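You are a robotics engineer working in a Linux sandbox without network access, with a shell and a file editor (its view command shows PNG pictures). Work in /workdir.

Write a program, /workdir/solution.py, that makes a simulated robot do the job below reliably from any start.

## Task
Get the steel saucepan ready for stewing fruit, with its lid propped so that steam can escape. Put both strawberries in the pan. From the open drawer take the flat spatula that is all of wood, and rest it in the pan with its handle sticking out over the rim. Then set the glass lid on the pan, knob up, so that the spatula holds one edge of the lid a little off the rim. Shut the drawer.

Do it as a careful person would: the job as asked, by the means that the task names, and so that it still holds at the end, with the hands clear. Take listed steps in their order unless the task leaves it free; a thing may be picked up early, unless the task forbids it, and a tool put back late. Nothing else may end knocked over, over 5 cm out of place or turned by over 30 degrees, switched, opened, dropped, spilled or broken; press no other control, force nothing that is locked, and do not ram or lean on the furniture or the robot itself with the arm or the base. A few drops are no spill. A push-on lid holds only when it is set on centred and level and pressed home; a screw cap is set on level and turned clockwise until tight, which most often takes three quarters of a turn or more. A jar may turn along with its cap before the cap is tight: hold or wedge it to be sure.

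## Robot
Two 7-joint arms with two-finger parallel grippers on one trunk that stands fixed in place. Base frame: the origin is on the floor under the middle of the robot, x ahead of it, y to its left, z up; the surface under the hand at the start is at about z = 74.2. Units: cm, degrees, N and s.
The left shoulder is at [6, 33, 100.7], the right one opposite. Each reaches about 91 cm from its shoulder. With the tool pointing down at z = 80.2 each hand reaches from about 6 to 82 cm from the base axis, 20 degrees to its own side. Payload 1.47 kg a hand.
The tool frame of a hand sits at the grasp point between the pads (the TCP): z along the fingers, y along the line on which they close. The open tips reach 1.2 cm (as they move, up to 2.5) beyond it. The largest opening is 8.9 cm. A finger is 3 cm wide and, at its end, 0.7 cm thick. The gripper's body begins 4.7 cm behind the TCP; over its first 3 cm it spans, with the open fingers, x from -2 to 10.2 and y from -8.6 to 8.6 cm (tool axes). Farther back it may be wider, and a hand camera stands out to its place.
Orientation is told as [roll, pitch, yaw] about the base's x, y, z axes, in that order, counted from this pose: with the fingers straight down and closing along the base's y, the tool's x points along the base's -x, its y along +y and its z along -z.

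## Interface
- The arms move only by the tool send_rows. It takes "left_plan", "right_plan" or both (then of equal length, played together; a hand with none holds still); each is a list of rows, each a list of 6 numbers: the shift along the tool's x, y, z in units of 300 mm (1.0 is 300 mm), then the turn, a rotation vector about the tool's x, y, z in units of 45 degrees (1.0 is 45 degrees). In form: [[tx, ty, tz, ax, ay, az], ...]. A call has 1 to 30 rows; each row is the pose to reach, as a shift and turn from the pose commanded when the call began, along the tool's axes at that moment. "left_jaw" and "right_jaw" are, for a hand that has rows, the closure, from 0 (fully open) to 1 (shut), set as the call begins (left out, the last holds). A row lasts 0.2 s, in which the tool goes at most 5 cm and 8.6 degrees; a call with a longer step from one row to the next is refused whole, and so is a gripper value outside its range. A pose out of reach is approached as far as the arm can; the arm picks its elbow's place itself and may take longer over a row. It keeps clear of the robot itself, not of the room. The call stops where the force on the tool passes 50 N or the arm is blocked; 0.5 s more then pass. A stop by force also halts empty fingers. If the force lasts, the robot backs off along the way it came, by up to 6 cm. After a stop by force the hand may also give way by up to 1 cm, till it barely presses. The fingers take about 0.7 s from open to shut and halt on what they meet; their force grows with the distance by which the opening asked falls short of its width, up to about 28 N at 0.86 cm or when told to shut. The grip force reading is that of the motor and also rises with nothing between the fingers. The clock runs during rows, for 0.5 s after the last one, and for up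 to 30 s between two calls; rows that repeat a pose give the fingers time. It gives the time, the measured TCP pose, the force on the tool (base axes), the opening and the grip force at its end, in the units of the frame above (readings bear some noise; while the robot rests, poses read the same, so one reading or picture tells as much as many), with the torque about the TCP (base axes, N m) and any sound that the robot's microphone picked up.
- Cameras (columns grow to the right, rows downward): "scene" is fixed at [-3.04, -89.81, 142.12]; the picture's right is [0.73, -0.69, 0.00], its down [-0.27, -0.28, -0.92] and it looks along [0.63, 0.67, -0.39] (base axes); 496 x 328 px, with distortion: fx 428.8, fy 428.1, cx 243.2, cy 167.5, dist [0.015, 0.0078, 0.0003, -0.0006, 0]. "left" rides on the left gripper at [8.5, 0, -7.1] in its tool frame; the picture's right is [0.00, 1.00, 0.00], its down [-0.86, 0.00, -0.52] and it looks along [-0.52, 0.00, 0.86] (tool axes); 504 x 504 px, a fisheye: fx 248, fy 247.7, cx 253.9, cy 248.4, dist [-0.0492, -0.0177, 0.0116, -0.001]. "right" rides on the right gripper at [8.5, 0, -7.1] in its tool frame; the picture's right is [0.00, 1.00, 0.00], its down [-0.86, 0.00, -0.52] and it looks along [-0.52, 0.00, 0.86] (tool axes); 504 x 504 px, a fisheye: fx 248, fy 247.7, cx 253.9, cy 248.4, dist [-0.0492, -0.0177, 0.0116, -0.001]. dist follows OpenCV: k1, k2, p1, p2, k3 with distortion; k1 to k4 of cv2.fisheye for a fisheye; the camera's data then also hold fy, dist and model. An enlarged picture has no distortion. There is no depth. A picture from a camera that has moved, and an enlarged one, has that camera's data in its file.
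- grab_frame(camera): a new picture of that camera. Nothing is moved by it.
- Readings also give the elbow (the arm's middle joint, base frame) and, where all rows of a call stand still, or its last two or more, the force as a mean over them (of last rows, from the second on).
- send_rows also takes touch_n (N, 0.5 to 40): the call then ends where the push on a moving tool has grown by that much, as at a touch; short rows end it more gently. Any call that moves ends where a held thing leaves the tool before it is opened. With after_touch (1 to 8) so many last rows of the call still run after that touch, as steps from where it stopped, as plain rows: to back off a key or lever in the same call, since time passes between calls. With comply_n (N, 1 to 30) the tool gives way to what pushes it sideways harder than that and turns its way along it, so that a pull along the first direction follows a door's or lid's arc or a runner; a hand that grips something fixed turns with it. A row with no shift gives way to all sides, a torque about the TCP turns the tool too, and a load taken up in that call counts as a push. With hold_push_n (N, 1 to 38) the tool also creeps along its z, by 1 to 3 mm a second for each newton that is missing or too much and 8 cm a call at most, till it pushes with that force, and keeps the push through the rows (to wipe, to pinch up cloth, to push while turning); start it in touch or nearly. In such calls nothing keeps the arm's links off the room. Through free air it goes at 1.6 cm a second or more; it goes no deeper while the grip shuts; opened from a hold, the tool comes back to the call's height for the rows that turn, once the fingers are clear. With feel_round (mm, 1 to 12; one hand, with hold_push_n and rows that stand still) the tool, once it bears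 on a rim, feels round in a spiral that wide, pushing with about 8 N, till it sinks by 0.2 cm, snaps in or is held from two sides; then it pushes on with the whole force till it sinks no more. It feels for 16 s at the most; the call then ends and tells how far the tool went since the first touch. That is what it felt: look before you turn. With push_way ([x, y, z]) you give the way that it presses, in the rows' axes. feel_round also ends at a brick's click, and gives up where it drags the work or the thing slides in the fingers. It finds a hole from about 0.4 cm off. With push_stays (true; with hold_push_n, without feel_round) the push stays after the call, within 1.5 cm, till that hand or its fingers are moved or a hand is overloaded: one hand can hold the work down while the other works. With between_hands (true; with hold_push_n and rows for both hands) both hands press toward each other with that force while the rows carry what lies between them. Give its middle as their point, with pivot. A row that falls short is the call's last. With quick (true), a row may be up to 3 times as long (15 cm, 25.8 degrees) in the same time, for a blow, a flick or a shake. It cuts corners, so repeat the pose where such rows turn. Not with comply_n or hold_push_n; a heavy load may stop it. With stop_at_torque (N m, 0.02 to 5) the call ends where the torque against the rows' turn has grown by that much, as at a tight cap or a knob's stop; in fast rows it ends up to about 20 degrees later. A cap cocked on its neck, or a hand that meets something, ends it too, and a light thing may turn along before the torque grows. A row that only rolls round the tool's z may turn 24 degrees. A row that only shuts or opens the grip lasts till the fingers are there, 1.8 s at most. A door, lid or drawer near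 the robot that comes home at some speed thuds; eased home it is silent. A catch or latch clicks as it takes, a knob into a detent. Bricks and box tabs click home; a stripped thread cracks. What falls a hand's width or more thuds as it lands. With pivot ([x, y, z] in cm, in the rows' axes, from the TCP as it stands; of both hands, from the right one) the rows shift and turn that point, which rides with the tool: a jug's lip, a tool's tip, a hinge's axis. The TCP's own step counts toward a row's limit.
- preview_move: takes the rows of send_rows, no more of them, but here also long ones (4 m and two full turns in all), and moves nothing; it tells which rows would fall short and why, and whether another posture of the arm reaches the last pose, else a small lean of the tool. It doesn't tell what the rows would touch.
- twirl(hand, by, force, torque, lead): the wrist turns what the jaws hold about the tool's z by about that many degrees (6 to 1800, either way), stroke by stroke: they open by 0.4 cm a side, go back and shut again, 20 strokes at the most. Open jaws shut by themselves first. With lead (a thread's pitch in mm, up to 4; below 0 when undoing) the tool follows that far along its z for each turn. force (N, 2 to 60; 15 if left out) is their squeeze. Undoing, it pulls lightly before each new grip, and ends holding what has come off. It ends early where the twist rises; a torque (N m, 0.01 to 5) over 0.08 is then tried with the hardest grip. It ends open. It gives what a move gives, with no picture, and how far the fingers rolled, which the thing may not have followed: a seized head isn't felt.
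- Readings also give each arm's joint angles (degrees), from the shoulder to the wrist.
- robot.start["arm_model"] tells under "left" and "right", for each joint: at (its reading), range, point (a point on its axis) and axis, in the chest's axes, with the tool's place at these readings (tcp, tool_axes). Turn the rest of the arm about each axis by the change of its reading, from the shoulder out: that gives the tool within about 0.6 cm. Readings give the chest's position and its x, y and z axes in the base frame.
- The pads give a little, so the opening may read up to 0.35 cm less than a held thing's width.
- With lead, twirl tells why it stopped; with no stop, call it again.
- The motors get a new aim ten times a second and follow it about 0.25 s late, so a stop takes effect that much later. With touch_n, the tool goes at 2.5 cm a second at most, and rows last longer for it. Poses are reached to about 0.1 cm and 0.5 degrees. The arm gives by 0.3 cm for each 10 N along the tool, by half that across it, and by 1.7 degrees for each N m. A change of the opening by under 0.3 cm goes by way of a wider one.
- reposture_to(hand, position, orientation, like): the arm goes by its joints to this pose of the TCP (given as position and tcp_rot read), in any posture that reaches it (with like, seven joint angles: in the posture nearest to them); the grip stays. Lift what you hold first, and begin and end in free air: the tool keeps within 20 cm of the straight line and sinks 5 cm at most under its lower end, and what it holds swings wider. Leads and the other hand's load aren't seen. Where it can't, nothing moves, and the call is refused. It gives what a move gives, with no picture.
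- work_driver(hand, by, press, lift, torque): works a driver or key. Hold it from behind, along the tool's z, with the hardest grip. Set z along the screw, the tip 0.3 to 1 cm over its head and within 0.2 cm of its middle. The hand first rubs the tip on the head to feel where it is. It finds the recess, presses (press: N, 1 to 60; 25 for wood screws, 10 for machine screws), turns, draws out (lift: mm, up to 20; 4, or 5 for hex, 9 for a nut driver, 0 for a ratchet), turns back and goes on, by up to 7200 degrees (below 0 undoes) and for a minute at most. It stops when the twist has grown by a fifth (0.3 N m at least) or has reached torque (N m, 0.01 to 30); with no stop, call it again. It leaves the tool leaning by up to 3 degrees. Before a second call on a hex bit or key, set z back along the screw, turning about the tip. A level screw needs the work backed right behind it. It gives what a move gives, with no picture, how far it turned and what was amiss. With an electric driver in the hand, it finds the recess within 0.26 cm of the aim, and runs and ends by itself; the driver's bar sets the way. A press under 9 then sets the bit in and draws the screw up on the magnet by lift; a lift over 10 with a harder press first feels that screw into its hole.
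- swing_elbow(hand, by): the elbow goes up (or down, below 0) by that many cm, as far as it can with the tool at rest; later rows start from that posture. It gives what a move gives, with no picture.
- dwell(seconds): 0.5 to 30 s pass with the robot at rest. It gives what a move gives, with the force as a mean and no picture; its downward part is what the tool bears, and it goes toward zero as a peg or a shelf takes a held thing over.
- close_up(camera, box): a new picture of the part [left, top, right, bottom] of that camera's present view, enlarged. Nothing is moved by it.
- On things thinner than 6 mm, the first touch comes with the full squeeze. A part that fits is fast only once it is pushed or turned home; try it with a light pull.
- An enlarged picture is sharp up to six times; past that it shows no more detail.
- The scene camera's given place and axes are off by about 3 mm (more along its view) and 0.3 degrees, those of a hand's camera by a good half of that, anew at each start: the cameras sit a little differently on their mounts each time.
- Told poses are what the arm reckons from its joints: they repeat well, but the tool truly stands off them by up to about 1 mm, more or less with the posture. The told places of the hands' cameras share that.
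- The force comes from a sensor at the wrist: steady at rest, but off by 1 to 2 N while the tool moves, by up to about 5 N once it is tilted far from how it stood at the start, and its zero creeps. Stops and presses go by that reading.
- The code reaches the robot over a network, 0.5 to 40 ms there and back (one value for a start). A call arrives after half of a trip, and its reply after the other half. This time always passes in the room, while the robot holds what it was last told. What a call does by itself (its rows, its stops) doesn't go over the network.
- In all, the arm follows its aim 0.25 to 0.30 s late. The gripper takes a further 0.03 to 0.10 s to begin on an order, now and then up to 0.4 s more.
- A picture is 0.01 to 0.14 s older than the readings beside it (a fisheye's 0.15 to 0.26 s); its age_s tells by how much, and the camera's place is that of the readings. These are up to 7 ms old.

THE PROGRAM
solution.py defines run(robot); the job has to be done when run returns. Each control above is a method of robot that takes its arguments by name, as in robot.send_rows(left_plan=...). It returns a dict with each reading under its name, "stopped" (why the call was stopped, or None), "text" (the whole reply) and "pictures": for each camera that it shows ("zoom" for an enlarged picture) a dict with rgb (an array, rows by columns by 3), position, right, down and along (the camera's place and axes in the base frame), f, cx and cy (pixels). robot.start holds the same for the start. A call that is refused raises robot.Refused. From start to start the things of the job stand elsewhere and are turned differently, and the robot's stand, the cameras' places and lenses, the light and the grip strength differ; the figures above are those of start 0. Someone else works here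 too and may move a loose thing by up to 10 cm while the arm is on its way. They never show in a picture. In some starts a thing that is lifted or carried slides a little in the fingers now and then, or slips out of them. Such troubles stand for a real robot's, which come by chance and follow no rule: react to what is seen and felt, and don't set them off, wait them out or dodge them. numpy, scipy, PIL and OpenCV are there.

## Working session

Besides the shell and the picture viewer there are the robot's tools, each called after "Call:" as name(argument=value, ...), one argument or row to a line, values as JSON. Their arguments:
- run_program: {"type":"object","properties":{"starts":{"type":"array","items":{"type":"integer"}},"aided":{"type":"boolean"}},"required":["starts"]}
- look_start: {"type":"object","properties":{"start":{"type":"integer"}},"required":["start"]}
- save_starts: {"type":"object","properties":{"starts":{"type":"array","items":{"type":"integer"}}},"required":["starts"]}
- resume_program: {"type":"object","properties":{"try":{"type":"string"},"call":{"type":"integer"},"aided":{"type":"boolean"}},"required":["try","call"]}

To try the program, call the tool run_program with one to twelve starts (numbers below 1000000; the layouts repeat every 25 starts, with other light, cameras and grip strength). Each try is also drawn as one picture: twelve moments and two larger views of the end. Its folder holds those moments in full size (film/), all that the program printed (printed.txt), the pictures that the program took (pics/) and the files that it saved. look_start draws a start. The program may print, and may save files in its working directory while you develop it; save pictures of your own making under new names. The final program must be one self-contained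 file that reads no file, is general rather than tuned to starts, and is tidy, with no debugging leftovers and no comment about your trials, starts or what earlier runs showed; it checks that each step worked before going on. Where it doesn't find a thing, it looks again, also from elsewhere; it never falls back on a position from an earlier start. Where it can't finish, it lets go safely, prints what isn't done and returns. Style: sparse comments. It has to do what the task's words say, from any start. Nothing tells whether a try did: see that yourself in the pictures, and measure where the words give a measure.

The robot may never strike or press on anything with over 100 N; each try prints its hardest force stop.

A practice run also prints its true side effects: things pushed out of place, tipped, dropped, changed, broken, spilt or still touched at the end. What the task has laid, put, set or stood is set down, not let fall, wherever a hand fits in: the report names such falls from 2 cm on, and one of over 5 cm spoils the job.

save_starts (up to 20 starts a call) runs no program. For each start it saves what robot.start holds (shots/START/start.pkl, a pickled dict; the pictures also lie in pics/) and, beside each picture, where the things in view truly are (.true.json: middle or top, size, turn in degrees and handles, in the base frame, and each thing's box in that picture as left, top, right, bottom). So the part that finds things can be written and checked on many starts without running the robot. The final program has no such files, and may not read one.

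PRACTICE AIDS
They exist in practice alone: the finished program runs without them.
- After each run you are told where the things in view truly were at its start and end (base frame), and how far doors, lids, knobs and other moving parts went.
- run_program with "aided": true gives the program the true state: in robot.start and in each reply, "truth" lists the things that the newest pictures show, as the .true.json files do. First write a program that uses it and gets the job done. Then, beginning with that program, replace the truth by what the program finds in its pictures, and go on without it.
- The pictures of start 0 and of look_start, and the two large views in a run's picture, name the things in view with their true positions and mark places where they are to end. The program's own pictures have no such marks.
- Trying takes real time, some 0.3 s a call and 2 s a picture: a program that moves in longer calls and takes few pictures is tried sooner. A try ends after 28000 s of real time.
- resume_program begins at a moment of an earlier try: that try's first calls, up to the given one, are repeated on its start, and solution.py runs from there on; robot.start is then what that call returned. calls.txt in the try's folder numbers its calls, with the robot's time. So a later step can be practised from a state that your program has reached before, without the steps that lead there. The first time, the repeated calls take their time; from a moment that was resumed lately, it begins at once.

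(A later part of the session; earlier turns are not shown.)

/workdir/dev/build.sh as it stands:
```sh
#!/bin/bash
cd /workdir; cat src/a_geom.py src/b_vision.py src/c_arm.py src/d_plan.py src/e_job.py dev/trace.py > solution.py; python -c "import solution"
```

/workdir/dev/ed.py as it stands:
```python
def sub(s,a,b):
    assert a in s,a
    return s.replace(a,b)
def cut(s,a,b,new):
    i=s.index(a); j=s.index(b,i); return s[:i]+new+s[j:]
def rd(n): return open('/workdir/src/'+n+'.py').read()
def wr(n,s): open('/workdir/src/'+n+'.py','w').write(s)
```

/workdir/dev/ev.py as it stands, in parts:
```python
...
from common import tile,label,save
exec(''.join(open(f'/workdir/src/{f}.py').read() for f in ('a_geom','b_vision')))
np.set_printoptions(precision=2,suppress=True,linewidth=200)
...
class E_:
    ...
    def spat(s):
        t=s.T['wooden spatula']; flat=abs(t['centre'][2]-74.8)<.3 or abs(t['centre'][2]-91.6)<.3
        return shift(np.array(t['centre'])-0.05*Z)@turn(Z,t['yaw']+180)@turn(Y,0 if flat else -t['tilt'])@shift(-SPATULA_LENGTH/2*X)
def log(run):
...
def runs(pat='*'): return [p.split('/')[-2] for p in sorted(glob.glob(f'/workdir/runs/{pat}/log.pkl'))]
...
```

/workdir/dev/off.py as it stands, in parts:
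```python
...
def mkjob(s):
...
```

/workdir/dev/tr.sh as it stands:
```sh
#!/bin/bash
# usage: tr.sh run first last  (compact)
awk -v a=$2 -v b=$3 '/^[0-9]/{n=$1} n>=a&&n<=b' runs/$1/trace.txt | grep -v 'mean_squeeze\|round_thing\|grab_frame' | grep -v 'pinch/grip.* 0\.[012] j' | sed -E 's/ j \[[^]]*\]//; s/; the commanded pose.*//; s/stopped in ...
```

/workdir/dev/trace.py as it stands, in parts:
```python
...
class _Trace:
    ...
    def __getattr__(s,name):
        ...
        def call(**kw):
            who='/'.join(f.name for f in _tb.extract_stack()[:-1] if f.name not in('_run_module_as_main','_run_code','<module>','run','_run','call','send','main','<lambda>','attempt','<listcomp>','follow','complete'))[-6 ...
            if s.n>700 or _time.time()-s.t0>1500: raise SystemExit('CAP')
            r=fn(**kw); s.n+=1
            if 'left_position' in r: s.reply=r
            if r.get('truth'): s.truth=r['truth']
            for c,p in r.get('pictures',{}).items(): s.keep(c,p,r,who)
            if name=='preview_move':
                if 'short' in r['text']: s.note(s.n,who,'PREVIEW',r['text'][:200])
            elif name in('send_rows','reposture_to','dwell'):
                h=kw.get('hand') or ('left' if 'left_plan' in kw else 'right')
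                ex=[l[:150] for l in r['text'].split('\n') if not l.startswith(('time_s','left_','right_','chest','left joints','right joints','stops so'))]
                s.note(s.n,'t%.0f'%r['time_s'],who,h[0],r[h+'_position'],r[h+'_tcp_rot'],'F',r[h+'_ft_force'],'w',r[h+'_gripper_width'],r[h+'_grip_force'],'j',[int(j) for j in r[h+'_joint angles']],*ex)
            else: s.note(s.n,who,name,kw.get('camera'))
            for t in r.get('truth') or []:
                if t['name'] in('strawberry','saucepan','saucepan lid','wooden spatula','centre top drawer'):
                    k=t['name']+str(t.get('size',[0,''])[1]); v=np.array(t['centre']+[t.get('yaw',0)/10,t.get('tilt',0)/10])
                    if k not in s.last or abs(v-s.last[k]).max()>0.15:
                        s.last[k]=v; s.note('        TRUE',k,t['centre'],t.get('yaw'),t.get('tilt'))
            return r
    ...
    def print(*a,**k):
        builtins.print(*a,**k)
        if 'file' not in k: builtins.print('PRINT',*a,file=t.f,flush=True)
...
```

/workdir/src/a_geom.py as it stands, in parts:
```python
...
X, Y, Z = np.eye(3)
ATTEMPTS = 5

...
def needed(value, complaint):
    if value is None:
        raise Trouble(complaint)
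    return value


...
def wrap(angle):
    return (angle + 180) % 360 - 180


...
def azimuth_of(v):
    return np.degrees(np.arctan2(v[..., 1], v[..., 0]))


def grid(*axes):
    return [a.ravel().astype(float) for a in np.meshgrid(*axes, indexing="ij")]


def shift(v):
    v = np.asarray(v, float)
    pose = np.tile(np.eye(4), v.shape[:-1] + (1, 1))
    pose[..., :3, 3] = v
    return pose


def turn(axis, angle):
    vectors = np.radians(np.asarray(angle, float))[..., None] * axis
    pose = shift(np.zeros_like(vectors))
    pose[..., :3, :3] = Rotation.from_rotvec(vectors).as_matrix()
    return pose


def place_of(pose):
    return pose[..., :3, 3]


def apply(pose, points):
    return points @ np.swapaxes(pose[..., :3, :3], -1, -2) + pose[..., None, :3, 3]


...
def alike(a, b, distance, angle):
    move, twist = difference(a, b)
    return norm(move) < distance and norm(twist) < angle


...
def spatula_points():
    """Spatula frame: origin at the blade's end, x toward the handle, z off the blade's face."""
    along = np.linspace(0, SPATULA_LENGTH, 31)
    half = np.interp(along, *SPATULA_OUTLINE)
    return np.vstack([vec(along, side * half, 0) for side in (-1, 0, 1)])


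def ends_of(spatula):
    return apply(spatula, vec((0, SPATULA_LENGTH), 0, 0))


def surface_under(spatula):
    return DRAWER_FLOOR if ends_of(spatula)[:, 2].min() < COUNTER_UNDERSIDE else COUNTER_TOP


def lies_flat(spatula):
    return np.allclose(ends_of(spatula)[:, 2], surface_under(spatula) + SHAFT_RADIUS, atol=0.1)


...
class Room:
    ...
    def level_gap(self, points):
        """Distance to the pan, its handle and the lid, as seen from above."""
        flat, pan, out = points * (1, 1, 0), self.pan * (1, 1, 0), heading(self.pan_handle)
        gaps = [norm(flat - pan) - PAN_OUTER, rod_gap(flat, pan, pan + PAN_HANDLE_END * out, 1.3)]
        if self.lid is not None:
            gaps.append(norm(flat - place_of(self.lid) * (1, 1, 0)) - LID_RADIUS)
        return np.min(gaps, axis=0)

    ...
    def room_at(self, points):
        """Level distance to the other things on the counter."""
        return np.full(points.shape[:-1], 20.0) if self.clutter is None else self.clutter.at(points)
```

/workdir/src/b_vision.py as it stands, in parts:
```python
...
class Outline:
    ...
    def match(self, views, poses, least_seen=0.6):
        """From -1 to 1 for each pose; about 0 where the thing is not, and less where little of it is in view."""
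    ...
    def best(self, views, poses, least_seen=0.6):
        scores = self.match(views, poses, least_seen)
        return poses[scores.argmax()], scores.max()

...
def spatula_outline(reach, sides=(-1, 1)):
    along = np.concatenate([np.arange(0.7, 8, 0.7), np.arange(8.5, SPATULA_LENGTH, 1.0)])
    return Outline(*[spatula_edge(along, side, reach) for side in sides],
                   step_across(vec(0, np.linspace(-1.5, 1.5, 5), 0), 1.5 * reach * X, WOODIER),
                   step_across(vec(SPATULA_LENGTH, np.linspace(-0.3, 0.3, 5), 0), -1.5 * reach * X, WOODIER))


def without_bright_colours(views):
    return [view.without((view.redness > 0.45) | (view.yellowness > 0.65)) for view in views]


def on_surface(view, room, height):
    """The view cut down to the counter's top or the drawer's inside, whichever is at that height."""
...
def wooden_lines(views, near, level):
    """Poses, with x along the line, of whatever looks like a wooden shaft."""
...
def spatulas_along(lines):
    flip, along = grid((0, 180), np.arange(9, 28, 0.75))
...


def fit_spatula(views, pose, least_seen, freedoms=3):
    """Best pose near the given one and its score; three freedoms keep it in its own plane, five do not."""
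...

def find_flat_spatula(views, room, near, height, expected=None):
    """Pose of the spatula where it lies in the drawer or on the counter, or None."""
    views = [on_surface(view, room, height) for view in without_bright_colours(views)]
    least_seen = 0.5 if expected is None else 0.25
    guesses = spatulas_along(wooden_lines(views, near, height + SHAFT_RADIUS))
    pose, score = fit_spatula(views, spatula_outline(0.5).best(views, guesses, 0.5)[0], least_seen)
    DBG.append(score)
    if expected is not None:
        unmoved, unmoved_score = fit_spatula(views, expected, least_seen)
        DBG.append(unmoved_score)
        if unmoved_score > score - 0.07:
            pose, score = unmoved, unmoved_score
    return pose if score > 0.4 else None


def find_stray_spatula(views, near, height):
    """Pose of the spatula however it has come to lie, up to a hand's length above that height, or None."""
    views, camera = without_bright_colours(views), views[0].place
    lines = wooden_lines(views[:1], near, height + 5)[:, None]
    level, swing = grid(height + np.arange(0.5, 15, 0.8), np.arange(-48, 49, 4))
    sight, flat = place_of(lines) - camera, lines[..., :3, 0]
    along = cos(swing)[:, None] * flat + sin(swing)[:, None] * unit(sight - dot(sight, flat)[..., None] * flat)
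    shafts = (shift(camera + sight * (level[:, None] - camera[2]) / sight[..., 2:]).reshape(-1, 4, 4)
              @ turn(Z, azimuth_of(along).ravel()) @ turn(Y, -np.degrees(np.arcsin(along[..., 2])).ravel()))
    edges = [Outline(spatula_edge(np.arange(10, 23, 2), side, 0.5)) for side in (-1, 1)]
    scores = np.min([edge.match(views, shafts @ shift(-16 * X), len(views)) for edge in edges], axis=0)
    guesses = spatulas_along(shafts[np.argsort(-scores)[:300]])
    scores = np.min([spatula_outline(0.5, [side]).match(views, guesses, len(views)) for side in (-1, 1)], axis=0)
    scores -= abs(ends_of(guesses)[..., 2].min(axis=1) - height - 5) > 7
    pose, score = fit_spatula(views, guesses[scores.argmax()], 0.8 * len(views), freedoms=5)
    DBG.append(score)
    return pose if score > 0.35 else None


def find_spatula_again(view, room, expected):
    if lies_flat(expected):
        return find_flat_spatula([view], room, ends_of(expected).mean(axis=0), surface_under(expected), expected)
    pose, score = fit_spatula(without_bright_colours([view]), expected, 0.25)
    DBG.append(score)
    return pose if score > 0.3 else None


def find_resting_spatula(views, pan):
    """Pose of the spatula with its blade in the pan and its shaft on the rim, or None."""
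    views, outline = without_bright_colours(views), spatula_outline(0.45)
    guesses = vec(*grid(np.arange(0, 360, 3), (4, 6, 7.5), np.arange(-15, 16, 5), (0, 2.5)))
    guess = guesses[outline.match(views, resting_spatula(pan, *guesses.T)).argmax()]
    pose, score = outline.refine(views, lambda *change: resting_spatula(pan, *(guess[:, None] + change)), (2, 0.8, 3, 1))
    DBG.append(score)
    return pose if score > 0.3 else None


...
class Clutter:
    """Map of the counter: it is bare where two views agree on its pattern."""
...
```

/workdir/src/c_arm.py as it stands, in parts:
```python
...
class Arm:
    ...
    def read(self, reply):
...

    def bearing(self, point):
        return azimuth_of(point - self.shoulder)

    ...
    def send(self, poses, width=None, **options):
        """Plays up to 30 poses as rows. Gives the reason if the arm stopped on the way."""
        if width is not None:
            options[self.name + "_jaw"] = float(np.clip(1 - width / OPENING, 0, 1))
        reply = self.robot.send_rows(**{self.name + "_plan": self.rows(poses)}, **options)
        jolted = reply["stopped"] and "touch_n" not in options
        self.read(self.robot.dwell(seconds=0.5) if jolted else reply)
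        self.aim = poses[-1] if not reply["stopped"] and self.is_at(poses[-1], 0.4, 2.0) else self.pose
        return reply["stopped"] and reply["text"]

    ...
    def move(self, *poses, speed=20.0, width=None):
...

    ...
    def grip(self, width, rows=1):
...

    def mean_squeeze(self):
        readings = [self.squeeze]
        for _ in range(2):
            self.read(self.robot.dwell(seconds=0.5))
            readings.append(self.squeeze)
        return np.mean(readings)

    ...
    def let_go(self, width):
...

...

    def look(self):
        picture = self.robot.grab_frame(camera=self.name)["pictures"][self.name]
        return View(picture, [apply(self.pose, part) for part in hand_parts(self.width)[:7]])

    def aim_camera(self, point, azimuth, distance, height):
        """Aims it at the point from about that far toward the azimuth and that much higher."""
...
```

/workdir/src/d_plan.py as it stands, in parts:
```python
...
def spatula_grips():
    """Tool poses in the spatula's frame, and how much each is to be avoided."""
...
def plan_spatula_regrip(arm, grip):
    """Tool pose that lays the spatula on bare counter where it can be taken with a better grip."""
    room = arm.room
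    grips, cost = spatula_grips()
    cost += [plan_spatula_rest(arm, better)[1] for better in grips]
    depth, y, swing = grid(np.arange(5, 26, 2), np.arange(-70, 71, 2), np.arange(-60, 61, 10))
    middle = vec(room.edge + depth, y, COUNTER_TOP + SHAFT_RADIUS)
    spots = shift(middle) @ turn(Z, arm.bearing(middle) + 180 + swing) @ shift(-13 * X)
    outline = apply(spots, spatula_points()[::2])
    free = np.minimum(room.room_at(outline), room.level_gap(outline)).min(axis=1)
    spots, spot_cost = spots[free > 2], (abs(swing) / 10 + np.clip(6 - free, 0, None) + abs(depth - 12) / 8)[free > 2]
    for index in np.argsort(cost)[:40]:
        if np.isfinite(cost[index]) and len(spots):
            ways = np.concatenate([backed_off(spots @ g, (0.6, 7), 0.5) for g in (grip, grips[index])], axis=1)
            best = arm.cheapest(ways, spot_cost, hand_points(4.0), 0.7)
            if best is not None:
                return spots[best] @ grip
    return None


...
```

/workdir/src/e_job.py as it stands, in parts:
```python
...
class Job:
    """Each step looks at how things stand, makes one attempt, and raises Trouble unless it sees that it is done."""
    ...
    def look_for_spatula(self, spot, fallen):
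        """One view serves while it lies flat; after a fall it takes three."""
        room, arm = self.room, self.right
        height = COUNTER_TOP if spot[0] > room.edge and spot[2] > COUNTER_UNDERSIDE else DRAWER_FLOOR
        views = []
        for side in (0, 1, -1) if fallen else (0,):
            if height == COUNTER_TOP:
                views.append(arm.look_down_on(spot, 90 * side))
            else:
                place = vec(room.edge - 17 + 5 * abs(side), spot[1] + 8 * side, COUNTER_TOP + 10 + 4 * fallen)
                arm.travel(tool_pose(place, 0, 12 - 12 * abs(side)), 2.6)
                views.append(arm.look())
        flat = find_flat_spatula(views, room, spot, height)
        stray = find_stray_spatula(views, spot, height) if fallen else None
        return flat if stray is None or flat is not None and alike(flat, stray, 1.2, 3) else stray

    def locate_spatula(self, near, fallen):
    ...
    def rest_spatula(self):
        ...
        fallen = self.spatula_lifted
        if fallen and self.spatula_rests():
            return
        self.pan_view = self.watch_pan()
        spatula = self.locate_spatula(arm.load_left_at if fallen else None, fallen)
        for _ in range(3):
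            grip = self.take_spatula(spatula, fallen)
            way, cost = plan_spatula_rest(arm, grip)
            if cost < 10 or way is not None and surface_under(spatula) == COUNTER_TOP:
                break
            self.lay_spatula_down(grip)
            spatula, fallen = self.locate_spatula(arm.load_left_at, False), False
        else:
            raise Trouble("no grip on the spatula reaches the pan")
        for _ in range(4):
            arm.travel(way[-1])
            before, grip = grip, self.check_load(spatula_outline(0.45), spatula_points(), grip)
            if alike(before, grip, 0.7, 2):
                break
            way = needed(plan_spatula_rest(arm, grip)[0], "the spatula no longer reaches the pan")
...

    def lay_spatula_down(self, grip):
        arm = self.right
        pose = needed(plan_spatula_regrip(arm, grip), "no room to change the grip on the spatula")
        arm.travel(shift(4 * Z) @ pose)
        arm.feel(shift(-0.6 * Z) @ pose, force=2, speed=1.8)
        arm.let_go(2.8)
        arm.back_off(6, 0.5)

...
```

View /workdir/v/a.png

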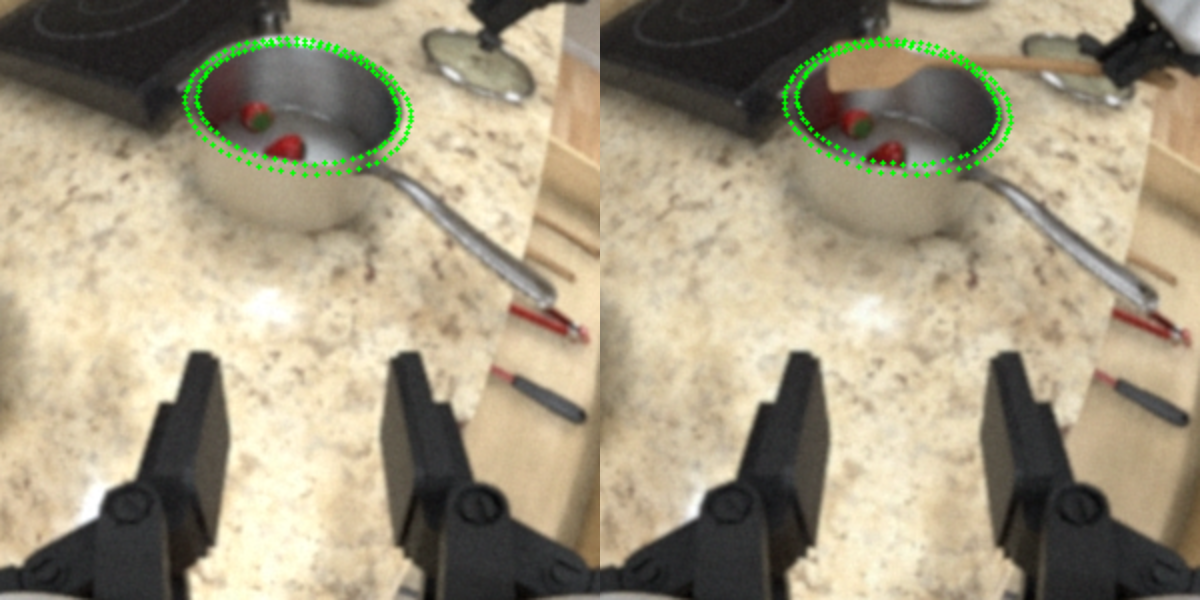

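```bash
cd /workdir; cat > dev/t5.py <<'E'
import re,glob,collections,numpy as np
rows=[]
for d in sorted(glob.glob('runs/02[3-6]*')):
    T={int(l.split()[0]):float(l.split()[1]) for l in open(d+'/calls.txt')}
    prev=None;lastms=False
    for l in open(d+'/trace.txt'):
        m=re.match(r'(\d+) t\d+ (\S+) ([lr]) .* w (\S+) (\S+) j',l)
        if not m: continue
        n=int(m[1])
        if 'pinch/grip' in m[2]:
            w,f=float(m[4]),float(m[5])
            if prev and (f>1.5 or w>prev[0]+0.05): rows.append((d[5:],n,m[3],round(T[n]-T[n-1],1),prev,w,f))
            prev=(w,f)
        elif 'pinch' not in m[2]: prev=None
print(len(rows))
print(collections.Counter(r[3] for r in rows))
for r in rows:
    if r[6]>5.6 or r[6]<3 or r[5]>r[4][0]: print(r)
print(np.percentile([r[6] for r in rows],[0,10,50,90,100]))
print(rows[:14])
E
python dev/t5.py; sed -n '115,128p' runs/026_start31/calls.txt | tr '\n' ';'; grep '^125 ' runs/026_start31/trace.txt
```

```text
120
Counter({1.0: 36, 0.9: 24, 1.5: 21, 1.6: 10, 1.3: 10, 0.7: 7, 1.2: 4, 1.4: 3, 0.8: 3, 1.8: 2})
('023_start13', 86, 'r', 1.5, (3.32, 0.5), 3.2, 5.8)
('023_start13', 168, 'r', 1.2, (3.28, 0.1), 3.25, 1.7)
('023_start13', 171, 'r', 0.9, (3.25, 1.7), 3.13, 6.5)
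('023_start14', 38, 'l', 1.0, (3.26, 1.1), 3.16, 6.1)
('023_start14', 77, 'l', 1.0, (3.33, 1.2), 3.2, 5.8)
('023_start19', 39, 'l', 1.0, (3.29, 0.7), 3.17, 5.8)
('023_start20', 41, 'l', 1.6, (3.36, 0.2), 3.48, 0.0)
('023_start20', 46, 'l', 0.9, (3.24, 1.1), 3.08, 5.7)
('023_start23', 38, 'l', 1.3, (3.27, 0.1), 3.21, 1.8)
('023_start23', 41, 'l', 1.0, (3.21, 1.8), 3.09, 6.4)
('023_start23', 115, 'l', 1.3, (3.51, 0.1), 3.45, 1.7)
('023_start23', 190, 'l', 1.5, (3.36, 0.0), 3.33, 1.9)
('024_start20', 38, 'l', 0.9, (3.32, 0.3), 3.2, 5.8)
('024_start20', 76, 'l', 1.0, (3.2, 1.0), 3.08, 6.4)
('024_start9', 184, 'r', 1.6, (3.67, 0.3), 3.6, 2.4)
('024_start9', 185, 'r', 1.0, (3.6, 2.4), 3.6, 2.2)
('025_start10', 41, 'l', 0.7, (0.57, 0.1), 3.08, 5.7)
('025_start10', 76, 'l', 0.9, (3.24, 0.5), 3.13, 6.3)
('025_start13', 114, 'l', 1.5, (3.4, 0.1), 3.52, 0.1)
('025_start13', 115, 'r', 1.0, (3.52, 0.1), 3.96, 0.0)
('025_start13', 117, 'r', 1.0, (3.2, 0.8), 3.96, 0.0)
('025_start14', 38, 'l', 1.0, (3.26, 1.3), 3.16, 6.0)
('025_start14', 74, 'l', 1.0, (3.26, 0.7), 3.13, 6.1)
('025_start15', 82, 'l', 1.0, (0.57, 0.1), 3.09, 5.4)
('025_start16', 38, 'l', 1.8, (3.28, 0.3), 3.39, 0.1)
('025_start16', 40, 'l', 1.3, (0.48, 0.2), 3.17, 0.7)
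('025_start16', 83, 'l', 0.7, (3.33, 0.4), 3.2, 2.5)
('025_start17', 38, 'l', 0.8, (3.31, 0.2), 3.37, 0.4)
('025_start17', 76, 'l', 1.3, (3.28, 0.1), 3.56, 0.0)
('025_start17', 81, 'l', 1.0, (0.4, 0.0), 3.08, 4.0)
('025_start18', 86, 'l', 1.0, (0.52, 0.1), 3.12, 6.5)
('025_start22', 46, 'l', 1.0, (3.29, 0.5), 3.11, 5.7)
('025_start23', 63, 'l', 1.3, (4.2, 0.1), 5.49, 1.7)
('025_start23', 143, 'l', 1.3, (4.29, 0.1), 5.43, 2.0)
('025_start23', 158, 'l', 1.3, (3.27, 0.1), 3.24, 1.8)
('025_start23', 162, 'l', 0.7, (0.45, 0.1), 3.15, 4.2)
('025_start23', 295, 'l', 1.3, (3.36, 0.1), 3.27, 2.1)
('026_start25', 42, 'l', 1.5, (3.25, 1.0), 3.13, 6.4)
('026_start25', 79, 'l', 1.4, (3.28, 0.7), 3.16, 6.6)
('026_start27', 36, 'l', 1.3, (3.31, 0.0), 3.53, 0.3)
('026_start27', 43, 'l', 1.0, (0.6, 0.1), 3.07, 6.2)
('026_start29', 75, 'l', 1.5, (0.53, 0.1), 3.16, 6.6)
('026_start31', 125, 'r', 1.6, (3.31, 0.5), 4.41, 2.4)
('026_start32', 37, 'l', 1.5, (3.27, 0.7), 3.15, 5.7)
('026_start32', 74, 'l', 1.5, (3.23, 0.5), 3.12, 6.5)
('026_start37', 39, 'l', 1.0, (3.25, 1.2), 3.11, 6.2)
('026_start37', 76, 'l', 0.8, (0.48, 0.0), 3.64, 4.9)
('026_start48', 38, 'l', 1.0, (3.27, 0.8), 3.16, 6.2)
('026_start48', 74, 'l', 1.0, (3.35, 0.5), 3.21, 5.7)
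[0.   1.79 4.55 6.11 6.6 ]
[('023_start10', 39, 'l', 0.9, (3.32, 0.5), 3.16, 5.4), ('023_start10', 76, 'l', 1.5, (3.4, 0.4), 3.24, 3.9), ('023_start13', 48, 'l', 0.7, (3.32, 1.2), 3.16, 5.6), ('023_start13', 86, 'r', 1.5, (3.32, 0.5), 3.2, 5.8), ('023_start13', 132, 'l', 1.4, (3.4, 0.4), 3.28, 3.9), ('023_start13', 168, 'r', 1.2, (3.28, 0.1), 3.25, 1.7), ('023_start13', 171, 'r', 0.9, (3.25, 1.7), 3.13, 6.5), ('023_start14', 38, 'l', 1.0, (3.26, 1.1), 3.16, 6.1), ('023_start14', 77, 'l', 1.0, (3.33, 1.2), 3.2, 5.8), ('023_start15', 41, 'l', 0.9, (3.24, 1.2), 3.15, 4.1), ('023_start15', 80, 'l', 1.0, (3.33, 0.8), 3.15, 3.5), ('023_start16', 36, 'l', 0.9, (3.44, 0.8), 3.33, 4.2), ('023_start16', 84, 'l', 0.9, (3.28, 0.5), 3.17, 3.3), ('023_start17', 39, 'l', 1.0, (3.28, 0.6), 3.2, 5.0)]
115 158.2 s dwell;116 159.2 s dwell;117 160.5 s send_rows;118 161.8 s send_rows;119 162.8 s dwell;120 163.8 s dwell;121 165.1 s send_rows;122 166.3 s send_rows;123 167.3 s dwell;124 168.3 s dwell;125 169.9 s send_rows;126 170.9 s dwell;127 171.9 s dwell;128 172.6 s send_rows;125 t170 put_berries_in/move_berry/take_berry/pinch/grip r [59.01, -15.73, 94.19] [-0.1, 9.9, 175.7] F [-0.6, 0.0, 0.0] w 4.41 2.4 j [28, 11, -9, 109, -2, 49, 24]
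```

```bash
cd /workdir; cat > dev/t5.py <<'E'
import re,glob,collections,numpy as np
for d,a,b in (('025_start23',60,68),('025_start23',141,148),('023_start20',39,44),('025_start17',74,81),('026_start27',34,40),('025_start16',36,43)):
    d='runs/'+d
    T={int(l.split()[0]):float(l.split()[1]) for l in open(d+'/calls.txt')}
    o=[]
    for l in open(d+'/trace.txt'):
        m=re.match(r'(\d+) t\d+ (\S+) ([lr]) .* w (\S+) (\S+) j',l)
        if m and a<=int(m[1])<=b: n=int(m[1]); o.append('%s %s %.1fs w%s f%s'%(m[2].split('/')[-1][:5],m[3],T[n]-T[n-1],m[4],m[5]))
    print(d,' | '.join(o))
E
python dev/t5.py; grep -n 'def pinch' -A14 runs/025_start23/solution.py
```

```text
runs/025_start23 grip l 1.0s w4.32 f0.1 | grip l 1.2s w4.2 f0.1 | grip l 1.3s w5.49 f1.7 | mean_ r 1.0s w0.45 f0.0 | mean_ r 1.0s w0.45 f0.1 | grip l 1.3s w3.81 f0.0 | grip l 1.2s w3.72 f0.0 | grip l 1.3s w3.63 f0.0
runs/025_start23 grip l 1.0s w4.29 f0.1 | grip l 1.3s w5.43 f2.0 | mean_ r 1.0s w0.45 f0.2 | mean_ r 1.0s w0.45 f0.0 | grip l 1.3s w3.93 f0.1 | grip l 0.7s w3.93 f0.2 | mean_ r 1.0s w0.45 f0.0
runs/023_start20 mean_ r 1.1s w0.6 f0.0 | mean_ r 1.0s w0.6 f0.0 | grip l 1.6s w3.48 f0.0 | grip l 1.3s w3.28 f0.0 | grip l 1.2s w3.24 f1.1 | mean_ r 1.1s w0.6 f0.0
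runs/025_start17 grip l 1.3s w3.44 f0.0 | grip l 1.4s w3.28 f0.1 | grip l 1.3s w3.56 f0.0 | grip l 0.7s w3.2 f0.1 | grip r 1.0s w0.4 f0.0 | mean_ r 1.1s w0.4 f0.1 | mean_ r 1.0s w0.4 f0.0 | grip l 1.0s w3.08 f4.0
runs/026_start27 grip l 1.3s w3.48 f0.0 | grip l 1.4s w3.31 f0.0 | grip l 1.3s w3.53 f0.3 | mean_ r 1.0s w0.6 f0.0 | mean_ r 1.1s w0.6 f0.2 | grip l 1.4s w3.19 f1.5 | grip r 1.0s w0.6 f0.1
runs/025_start16 mean_ r 1.0s w0.48 f0.0 | mean_ r 1.0s w0.48 f0.1 | grip l 1.8s w3.39 f0.1 | grip r 1.0s w0.48 f0.2 | grip l 1.3s w3.17 f0.7 | mean_ r 1.0s w0.48 f0.1 | mean_ r 1.0s w0.48 f0.0 | grip l 0.9s w3.04 f4.2
846:    def pinch(self, widest, narrowest):
847-        """Grips soft fruit, which a blow would dent: small steps up to the first touch, then one steady squeeze."""
848-        asked = widest
849-        while asked > narrowest:
850-            self.grip(asked)
851-            squeeze = self.mean_squeeze() if self.squeeze > 0.15 else 0
852-            if squeeze > 2.2:
853-                return True
854-            asked = min(self.width - (0.34 if squeeze > 0.3 else 0.12), asked - 0.03)
855-        return False
856-
857-    def holds_load(self):
858-        return (self.squeeze > 2 or self.mean_squeeze() > 0.4) and self.width > 0.6 * self.load.width
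859-
860-    def unload(self):
```

```bash
cd /workdir; dev/build.sh; cat >> solution.py <<'E'
def _run(robot):
    j=Job(robot); a=j.right
    t=robot.start['time_s']
    w=a.width
    a.grip(w-0.52); print(robot.reply['time_s']-t, w, a.width, a.squeeze, a.mean_squeeze())
    robot.dwell(seconds=10)
    a.let_go(4.5); a.move(shift(5*Z)@a.aim)
E
```

```text
(no output)
```

Call:
resume_program(
  try="026_start31",
  call=124,
)

```text
start 31: the program ran to its end; ended at 185 s after 6 calls; force stops 0; side effects: none; picture: runs/032_start31/film.png
truly, at the start (base frame, cm): strawberry middle [68.9, 22.0, 92.6], turned 124.0 degrees; saucepan middle [69.6, 0.0, 95.9], turned 161.0 degrees; strawberry middle [80.8, 47.6, 92.3], turned 109.0 degrees; wooden spatula middle [49.0, -32.0, 74.8], turned 0.0 degrees; centre top drawer middle [45.7, -5.7, 76.5], slid to 30.0 (shut 0.0, open 46.0); saucepan lid middle [65.6, -37.8, 93.9], turned -118.0 degrees
truly, at the end (base frame, cm): strawberry middle [82.8, -5.4, 92.6], turned 150.0 degrees; saucepan middle [69.6, 0.0, 95.9], turned 161.0 degrees; strawberry middle [59.2, -15.9, 92.3], turned 173.0 degrees; wooden spatula middle [49.0, -32.0, 74.8], turned 0.0 degrees; centre top drawer middle [45.7, -5.7, 76.5], slid to 30.0 (shut 0.0, open 46.0); saucepan lid middle [65.6, -37.8, 93.9], turned -118.0 degrees; tongs middle [49.6, -12.5, 75.7], turned 0.0 degrees; pastry brush middle [49.0, -24.0, 74.8], turned 0.0 degrees; slotted spoon middle [49.0, -3.0, 75.4], turned 0.0 degrees; whisk middle [49.0, 15.0, 76.9], turned 0.0 degrees
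truly, parts that move: centre top drawer slides from 0 (shut) to 460 (open) mm: 300 at the start, 300 to 300 on the way, 300 at the end; blender speed dial turns from 0 (shut) to 120 (open) degrees: 0 at the start, 0 to 0 on the way, 0 at the end; portable cooktop heat dial turns from 210 (shut) to 0 (open) degrees: 210 at the start, 210 to 210 on the way, 210 at the end; middle drawer slides from 0 (shut) to 460 (open) mm: 0 at the start, 0 to 0 on the way, 0 at the end; left top drawer slides from 0 (shut) to 460 (open) mm: 0 at the start, 0 to 0 on the way, 0 at the end; dial turns from 0 (shut) to 355 (open) degrees: 0 at the start, 0 to 0 on the way, 0 at the end
1.5 3.31 3.08 9.5 9.200000000000001
```

```bash
cd /workdir; sed -i 's/a.grip(w-0.52)/a.grip(w-0.64)/' solution.py
```

```text
(no output)
```

Call:
resume_program(
  try="026_start31",
  call=124,
)

```text
start 31: the program ran to its end; ended at 185 s after 6 calls; force stops 0; side effects: none; picture: runs/033_start31/film.png
truly, at the start (base frame, cm): strawberry middle [68.9, 22.0, 92.6], turned 124.0 degrees; saucepan middle [69.6, 0.0, 95.9], turned 161.0 degrees; strawberry middle [80.8, 47.6, 92.3], turned 109.0 degrees; wooden spatula middle [49.0, -32.0, 74.8], turned 0.0 degrees; centre top drawer middle [45.7, -5.7, 76.5], slid to 30.0 (shut 0.0, open 46.0); saucepan lid middle [65.6, -37.8, 93.9], turned -118.0 degrees
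truly, at the end (base frame, cm): strawberry middle [82.8, -5.4, 92.6], turned 150.0 degrees; saucepan middle [69.6, 0.0, 95.9], turned 161.0 degrees; strawberry middle [59.2, -15.9, 92.3], turned 173.0 degrees; wooden spatula middle [49.0, -32.0, 74.8], turned 0.0 degrees; centre top drawer middle [45.7, -5.7, 76.5], slid to 30.0 (shut 0.0, open 46.0); saucepan lid middle [65.6, -37.8, 93.9], turned -118.0 degrees; tongs middle [49.6, -12.5, 75.7], turned 0.0 degrees; pastry brush middle [49.0, -24.0, 74.8], turned 0.0 degrees; slotted spoon middle [49.0, -3.0, 75.4], turned 0.0 degrees; whisk middle [49.0, 15.0, 76.9], turned 0.0 degrees
truly, parts that move: centre top drawer slides from 0 (shut) to 460 (open) mm: 300 at the start, 300 to 300 on the way, 300 at the end
1.5 3.31 3.0 9.6 9.266666666666666
```

```bash
cd /workdir; python - <<'E'
exec(open('/workdir/dev/ed.py').read())
s=rd('c_arm')
s=sub(s,'''            self.grip(asked)
            squeeze''','''            before = self.width
            self.grip(asked)
            if self.width > before + 0.02:
                self.wait(1.2)
            squeeze''')
s=sub(s,"(0.34 if squeeze","(0.39 if squeeze")
s=sub(s,'''            self.read(self.robot.dwell(seconds=0.5))
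            readings''','''            self.wait()
            readings''')
s=sub(s,'''    def bearing(self, point):''','''    def wait(self, seconds=0.5):
        self.read(self.robot.dwell(seconds=seconds))

    def bearing(self, point):''')
s=sub(s,'''        jolted = reply["stopped"] and "touch_n" not in options
        self.read(self.robot.dwell(seconds=0.5) if jolted else reply)
''','''        self.read(reply)
        if reply["stopped"] and "touch_n" not in options:
            self.wait()
''')
s=sub(s,'''    def look(self):
''','''    def look(self):
        """Pictures lag behind the readings, so the arm has to be at rest for a moment first."""
        self.wait()
''')
wr('c_arm',s)
s=rd('a_geom'); s=sub(s,"ATTEMPTS = 5","ATTEMPTS = 8"); wr('a_geom',s)
s=rd('b_vision')
s=cut(s,"def find_flat_spatula(","def find_stray_spatula",'''def find_flat_spatula(views, room, near, height):
    """Pose of the spatula where it lies in the drawer or on the counter, or None."""
    views = [on_surface(view, room, height) for view in without_bright_colours(views)]
    guesses = spatulas_along(wooden_lines(views, near, height + SHAFT_RADIUS))
    pose, score = fit_spatula(views, spatula_outline(0.5).best(views, guesses, 0.5)[0], 0.5)
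    DBG.append(score)
    return pose if score > 0.4 else None


''')
s=cut(s,"def find_spatula_again(","def find_resting_spatula",'''def find_spatula_again(view, room, expected):
    """Its pose close to the expected one, or None if it is gone or has been slid along its own length."""
    views = without_bright_colours([view])
    if lies_flat(expected):
        views = [on_surface(views[0], room, surface_under(expected))]
    pose, score = fit_spatula(views, expected, 0.25)
    along, beside, angle = grid(np.arange(-11, 11.1, 0.5), (-0.3, 0, 0.3), (-2, 0, 2))
    slid = pose @ shift(vec(15 + along, beside, 0)) @ turn(Z, angle) @ shift(-15 * X)
    _, slid_score = spatula_outline(0.5).best(views, slid[abs(along) > 2], 0.25)
    DBG.extend([score, slid_score])
    return pose if score > max(0.35, slid_score - 0.07) else None


''')
s=sub(s,"        self.agreement = agreement\n","") if "self.agreement = agreement" in s else s
wr('b_vision',s)
s=rd('e_job')
s=sub(s,'''        return flat if stray is None or flat is not None and alike(flat, stray, 1.2, 3) else stray
''','''        return flat if stray is None or flat is not None and ends_of(stray)[:, 2].max() < height + 2.2 else stray
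''')
wr('e_job',s)
t=open('/workdir/dev/trace.py').read()
t=t.replace("            elif name in('send_rows','reposture_to','dwell'):","            elif name=='dwell' and 'look' in who: pass\n            elif name in('send_rows','reposture_to','dwell'):").replace("s.n>700","s.n>900")
open('/workdir/dev/trace.py','w').write(t)
E
cat > dev/again.py <<'E'
exec(open('/workdir/dev/ev.py').read())
from multiprocessing import Pool
def f(r):
    o=[]
    L=log(r)
    for i,e in enumerate(L):
        if 'sighting' in e.who:
            sp=e.spat()
            if abs(sp[2,2])<0.999: continue
            sp[2,3]=surface_under(sp)+SHAFT_RADIUS
            row=[]
            for d in (0,5,-5):
                DBG.clear(); p=find_spatula_again(e.view,e.room,sp@shift(d*X)); row+=[*DBG,p is not None and alike(p,sp@shift(d*X),1.2,4)]
            o.append((r,e.n,round(e.pose[2,3]-sp[2,3]),*np.round(row,2)))
    return o
R=sum(Pool(2).map(f,runs('02[56]*')),[])
print(len(R))
for hi in (1,0):
    S=[x for x in R if (x[2]>5)==hi]
    print('hover' if hi else 'low',len(S),'accepted true',sum(x[5] for x in S),'slid+',sum(x[8] for x in S),'slid-',sum(x[11] for x in S))
for x in R:
    if not x[5]: print(*x[:6])
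E
python dev/again.py
```

```text
99
hover 50 accepted true 50.0 slid+ 0.0 slid- 3.0
low 49 accepted true 36.0 slid+ 0.0 slid- 12.0
025_start10 130 2 0.55 0.63 0.0
025_start14 100 2 0.62 0.6 0.0
025_start16 118 2 0.53 0.62 0.0
025_start18 116 2 0.53 0.61 0.0
025_start21 176 2 0.51 0.61 0.0
025_start24 125 2 0.54 0.62 0.0
026_start25 105 2 0.53 0.6 0.0
026_start26 111 2 0.51 0.6 0.0
026_start29 110 2 0.51 0.61 0.0
026_start33 203 2 0.52 0.64 0.0
026_start33 220 2 0.52 0.64 0.0
026_start37 157 2 0.49 0.58 0.0
026_start37 168 2 0.51 0.59 0.0
```

```bash
cd /workdir; cat >> dev/again.py <<'E'
for hi in (1,0):
    S=np.array([x[3:] for x in R if (x[2]>5)==hi],float)
    for k in (0,3,6): print(hi,k,'score',np.percentile(S[:,k],[0,10,50,90,100]),'slid-score',np.percentile(S[:,k+1]-S[:,k],[0,10,25,50,75,90,100]))
E
sed -i 's/^for x in R:/for x in []:/' dev/again.py; python dev/again.py; sed -i 's/slid\[abs(along) > 2\], 0.25/slid[abs(along) > 2], 0.5/' src/b_vision.py;  python dev/again.py
```

```text
99
hover 50 accepted true 50.0 slid+ 0.0 slid- 3.0
low 49 accepted true 36.0 slid+ 0.0 slid- 12.0
1 0 score [0.52 0.56 0.62 0.66 0.68] slid-score [-0.23 -0.2  -0.15 -0.1  -0.06 -0.03  0.04]
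1 3 score [0.33 0.37 0.57 0.66 0.66] slid-score [-0.24 -0.18 -0.13 -0.07  0.16  0.19  0.25]
1 6 score [0.37 0.43 0.54 0.65 0.68] slid-score [-0.23 -0.18 -0.03  0.09  0.13  0.18  0.25]
0 0 score [0.49 0.52 0.6  0.65 0.66] slid-score [-0.28 -0.19 -0.15 -0.02  0.07  0.09  0.12]
0 3 score [0.38 0.44 0.55 0.64 0.65] slid-score [-0.23 -0.19 -0.11  0.07  0.13  0.18  0.22]
0 6 score [0.39 0.5  0.58 0.63 0.65] slid-score [-0.28 -0.15 -0.09  0.02  0.07  0.12  0.25]
99
hover 50 accepted true 50.0 slid+ 0.0 slid- 3.0
low 49 accepted true 48.0 slid+ 4.0 slid- 14.0
1 0 score [0.52 0.56 0.62 0.66 0.68] slid-score [-0.23 -0.2  -0.15 -0.1  -0.07 -0.04  0.04]
1 3 score [0.33 0.37 0.57 0.66 0.66] slid-score [-0.24 -0.18 -0.13 -0.07  0.16  0.19  0.25]
1 6 score [0.37 0.43 0.54 0.65 0.68] slid-score [-0.23 -0.18 -0.03  0.09  0.13  0.18  0.25]
0 0 score [0.49 0.52 0.6  0.65 0.66] slid-score [-0.28 -0.2  -0.15 -0.08 -0.02  0.    0.05]
0 3 score [0.38 0.44 0.55 0.64 0.65] slid-score [-0.23 -0.19 -0.11  0.01  0.08  0.12  0.18]
0 6 score [0.39 0.5  0.58 0.63 0.65] slid-score [-0.28 -0.15 -0.1  -0.02  0.04  0.08  0.25]
```

```bash
cd /workdir; python - <<'E'
exec(open('/workdir/dev/ed.py').read())
s=rd('d_plan')
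s=cut(s,"    free = np.minimum(room.room_at(outline)","    for index in np.argsort(cost)[:40]",'''    crowding = np.clip(2 - room.room_at(outline), 0, None).mean(axis=1)
    free = np.minimum(room.room_at(outline), room.level_gap(outline)).min(axis=1)
    spot_cost = abs(swing) / 5 + np.clip(6 - free, 0, None) + abs(depth - 12) / 8 + 40 * crowding
    usable = (room.level_gap(outline).min(axis=1) > 2) & (crowding < 0.3)
    spots, spot_cost = spots[usable], spot_cost[usable]
''')
wr('d_plan',s)
s=rd('e_job')
s=cut(s,"            if cost < 10 or way is not None and","            spatula, fallen = self.locate",'''            will_do = cost < 10 or way is not None and surface_under(spatula) == COUNTER_TOP
            pose = None if will_do else plan_spatula_regrip(arm, grip)
            if pose is None and way is not None:
                break
            self.lay_spatula_down(needed(pose, "no room to change the grip on the spatula"))
''')
s=sub(s,'''    def lay_spatula_down(self, grip):
        arm = self.right
        pose = needed(plan_spatula_regrip(arm, grip), "no room to change the grip on the spatula")
''','''    def lay_spatula_down(self, pose):
        arm = self.right
''')
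wr('e_job',s)
E
cat > dev/t5.py <<'E'
exec(open('/workdir/dev/off.py').read())
from multiprocessing import Pool
def f(r):
    j=mkjob(int(r.split('start')[1])%25); room=j.room; arm=j.right
    L=log(r); e=L[2]
    for k in ('edge','front','end','pan','pan_handle'): setattr(room,k,getattr(e.room,k))
    room.lid=shift(vec(*e.T['saucepan lid']['centre'][:2],COUNTER_TOP))
    room.clutter=Clutter([e.view for e in L if 'sweep' in e.who][:4],room)
    j.left.aim_camera(room.pan + 9 * Z, arm.bearing(room.pan) + 90, 33, 25)
    g=spatula_grips()[0][7*22]
    t=time.time(); p=plan_spatula_regrip(arm,g)
    if p is None: return r,None
    sp=p@inverse(g); m=place_of(sp@shift(13*X))
    return r,m[:2]-(room.edge,0),'swing',round(wrap(azimuth_of(sp[:3,0])-180-arm.bearing(m))),'room %.1f'%room.room_at(apply(sp,spatula_points())).min(),'t%.1f'%(time.time()-t)
for x in Pool(2).map(f,runs('02[56]*')): print(*x)
E
python dev/t5.py; dev/tr.sh 026_start30 196 214 150
```

```text
025_start10 [ 11. -62.] swing 0 room 6.2 t0.6
025_start13 [11.  2.] swing 0 room 8.4 t0.7
025_start14 [  7. -38.] swing 50 room 3.1 t4.8
025_start15 [ 13. -56.] swing 0 room 11.4 t0.5
025_start16 [ 11. -34.] swing 0 room 5.7 t0.6
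025_start17 [  5. -44.] swing 60 room 4.0 t6.9
025_start18 [  5. -56.] swing -60 room 4.8 t7.6
025_start21 [9. 8.] swing 0 room 6.1 t1.1
025_start22 [  5. -68.] swing 60 room 5.0 t3.2
025_start23 [ 11. -34.] swing 0 room 5.9 t2.4
025_start24 [ 13. -14.] swing 0 room 10.8 t0.8
025_start9 [ 11. -54.] swing 0 room 7.5 t0.8
026_start25 [ 11. -62.] swing 0 room 5.9 t1.8
026_start26 [  9. -66.] swing 60 room 10.0 t6.0
026_start27 [  9. -52.] swing -50 room 6.2 t1.9
026_start28 [  7. -20.] swing -50 room 11.3 t2.3
026_start29 [ 11. -60.] swing 0 room 6.1 t1.5
026_start30 [ 13. -14.] swing 0 room 11.6 t0.6
026_start31 [ 11. -58.] swing 0 room 9.6 t0.7
026_start32 [  9. -10.] swing -50 room 9.0 t1.6
026_start33 [ 13. -62.] swing 0 room 7.7 t0.5
026_start36 [ 11. -24.] swing 0 room 11.7 t0.7
026_start37 [ 11. -54.] swing 0 room 6.9 t0.5
026_start48 [ 13. -34.] swing 0 room 6.5 t1.7
196 prop_lid/travel/can_follow PREVIEW right hand would fall short: row 3,4 (row 3: the arm is stretched; short by 22.1 cm and 16.0 degrees; another p
197 prop_lid/travel/can_follow PREVIEW right hand would fall short: row 3,4 (row 3: the arm is stretched; short by 23.4 cm and 20.0 degrees; another p
198 prop_lid/travel/can_follow PREVIEW right hand would fall short: row 3,4 (row 3: the arm is stretched; short by 23.3 cm and 17.0 degrees; another p
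199 prop_lid/travel/can_follow PREVIEW right hand would fall short: row 3,4 (row 3: the arm is stretched; short by 19.7 cm and 15.0 degrees; another p
200 prop_lid/travel/can_follow PREVIEW right hand would fall short: row 3,4 (row 3: the arm is stretched; short by 20.3 cm and 17.0 degrees; another p
201 prop_lid/travel/can_follow PREVIEW right hand would fall short: row 3,4 (row 3: the arm is stretched; short by 20.9 cm and 15.0 degrees; another p
202 prop_lid/travel/can_follow PREVIEW right hand would fall short: row 3,4 (row 3: the arm is stretched; short by 23.2 cm and 21.0 degrees; another p
203 prop_lid/travel/can_follow PREVIEW right hand would fall short: row 3,4 (row 3: the arm is stretched; short by 23.8 cm and 16.0 degrees; another p
204 prop_lid/travel/can_follow PREVIEW right hand would fall short: row 3,4 (row 3: the arm is stretched; short by 18.5 cm and 14.0 degrees; another p
205 prop_lid/travel/can_follow PREVIEW right hand would fall short: row 3,4 (row 3: the arm is stretched; short by 18.9 cm and 17.0 degrees; another p
206 prop_lid/travel/can_follow PREVIEW right hand would fall short: row 3,4 (row 3: the arm is stretched; short by 20.1 cm and 13.0 degrees; another p
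207 prop_lid/travel/can_follow PREVIEW right hand would fall short: row 3,4 (row 3: the arm is stretched; short by 23.1 cm and 23.0 degrees; another p
208 prop_lid/travel/can_follow PREVIEW right hand would fall short: row 3,4 (row 3: the arm is stretched; short by 24.1 cm and 15.0 degrees; another p
PRINT prop_lid: no free way for the right arm
209 t235 recover/feel r [62.6,-43.7,97.1] 0,49,169 F [-0.6,0.4,-2.4] w 4.03 27.7 STOP8 touch
  TRUE lid [63.5,-43.9,93.9] -129.0 0
210 t236 let_go/grip r [62.6,-43.8,97.1] -0,50,169 w 5.36 0.0
212 t242 aim_camera/T r [65.9,1.7,114.4] -14,23,-167 w 5.36 0.0
  SEE raised_lid None | 0.23 0.09
  SEE resting_spatula [70.9,6.0,99.1] az-130 el30 tilt30 | 0.59
```

```bash
cd /workdir; grep -v PREVIEW runs/026_start30/trace.txt | awk '/^[0-9]/{n=$1} n>=150&&n<=250' | grep '^[0-9]* t' | sed -E 's/ F \[[^]]*\]//' | cut -c1-170; grep -m2 PREVIEW runs/026_start30/trace.txt; grep -c PREVIEW runs/02[56]*/trace.txt | grep -v ':0'
```

```text
151 t223 prop_lid/take_lid/travel/move r [58.51, -42.86, 102.7] [0.1, 49.9, 169.6] w 6.53 0.1 j [15, -12, -32, 141, -45, 0, 36]
153 t227 prop_lid/take_lid/feel r [62.67, -43.86, 97.13] [0.2, 50.0, 169.6] w 6.53 0.0 j [34, 9, -58, 128, -73, -16, 70]
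155 t228 prop_lid/take_lid/grip r [62.65, -43.86, 97.09] [0.2, 50.0, 169.5] w 4.03 27.6 j [34, 9, -59, 129, -73, -16, 70]
156 t230 prop_lid/take_lid/back_off/move r [62.65, -43.82, 100.03] [0.1, 50.0, 169.5] w 4.03 27.0 j [37, 11, -62, 115, -115, -19, 115]
209 t235 recover/feel r [62.65, -43.71, 97.11] [0.3, 49.6, 169.6] w 4.03 27.7 j [29, 9, -53, 127, -79, -14, 75] stopped in row 8 (right hand): the force on the tool chang
210 t236 recover/let_go/grip r [62.64, -43.83, 97.1] [-0.2, 50.0, 169.2] w 5.36 0.0 j [31, 8, -55, 129, -71, -15, 67]
212 t242 prop_lid/lid_is_propped/look_down_on/aim_camera/travel/move r [65.93, 1.73, 114.46] [-14.7, 23.0, -167.6] w 5.36 0.0 j [23, 26, 5, 62, 6, 65, 11]
216 t246 prop_lid/locate_lid/look_down_on/aim_camera/travel/move r [50.81, -41.66, 113.51] [0.1, 30.3, 169.3] w 5.36 0.0 j [5, -27, -12, 126, -9, 50, 6]
219 t249 prop_lid/locate_lid/look_down_on/aim_camera/travel/move r [56.39, -47.1, 116.09] [-15.3, 7.8, 145.6] w 5.36 0.0 j [2, 1, -24, 87, 14, 80, 10]
222 t251 prop_lid/locate_lid/look_down_on/aim_camera/travel/move r [57.97, -38.69, 116.14] [15.1, 7.9, -166.9] w 5.36 0.0 j [13, 1, -13, 87, -12, 80, -11]
225 t255 st_spatula/spatula_rests/look_down_on/aim_camera/travel/move r [65.9, 1.74, 114.57] [-14.9, 22.8, -167.2] w 5.36 0.0 j [26, 26, 1, 61, 8, 66, 10]
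229 t259 prop_lid/take_lid/travel/move r [58.58, -42.93, 102.61] [-0.5, 50.3, 169.2] w 6.47 0.1 j [-1, -11, -12, 144, -17, -3, 14]
231 t262 prop_lid/take_lid/feel r [62.6, -43.81, 96.98] [0.1, 50.5, 169.6] w 6.47 0.1 j [-8, 3, -3, 139, -6, -13, 4]
233 t264 prop_lid/take_lid/grip r [62.6, -43.78, 97.02] [0.1, 50.5, 169.7] w 4.03 28.0 j [-8, 3, -3, 139, -5, -13, 4]
234 t265 prop_lid/take_lid/back_off/move r [62.61, -43.68, 99.91] [0.3, 50.4, 169.7] w 4.03 28.4 j [-9, 0, -3, 138, -7, -8, 6]
236 t272 prop_lid/travel/move r [73.49, 9.36, 111.67] [3.6, 43.9, -145.3] w 4.03 27.1 j [24, 38, 13, 58, -15, 40, 6]
239 t276 prop_lid/feel r [73.57, 9.37, 106.65] [3.6, 43.8, -145.3] w 4.03 27.8 j [24, 38, 12, 67, -16, 32, 8] stopped in row 19 (right hand): the force on the tool change
240 t278 prop_lid/let_go/grip r [73.57, 9.37, 106.64] [3.6, 43.8, -145.3] w 5.95 0.1 j [24, 38, 12, 67, -16, 32, 8]
241 t279 prop_lid/withdraw/move r [69.92, 7.34, 110.95] [3.6, 43.8, -145.3] w 5.95 0.0 j [22, 27, 13, 77, -14, 32, 8]
243 t281 prop_lid/lid_is_propped/look_down_on/aim_camera/travel/move r [65.88, 1.92, 114.44] [-15.0, 22.5, -167.5] w 5.95 0.2 j [17, 27, 16, 61, 0, 66, 14]
247 t284 shut_drawer/park/travel/move l [39.89, 45.77, 118.11] [0.1, 10.0, -159.4] w 4.03 0.1 j [-12, -27, -5, 109, -3, 87, 2]
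249 t288 shut_drawer/travel/move r [19.26, -3.36, 92.49] [-0.1, 12.0, -147.8] w 0.44 0.0 j [36, -40, 33, 157, 19, 48, 21]
250 t292 shut_drawer/feel r [19.57, -3.17, 85.53] [0.0, 11.8, -147.8] w 0.44 0.1 j [34, -28, 39, 162, 19, 32, 23]
157 prop_lid/travel/can_follow PREVIEW right hand would fall short: row 2, 3 (row 2: the arm is stretched; short by 19.4 cm and 17.0 degrees; another posture of the arm reaches the last pose)
158 prop_lid/travel/can_follow PREVIEW right hand would fall short: row 2, 3 (row 2: the arm is stretched; short by 26.2 cm and 22.0 degrees; another posture of the arm reaches the last pose)
runs/026_start30/trace.txt:52
runs/026_start31/trace.txt:402
```

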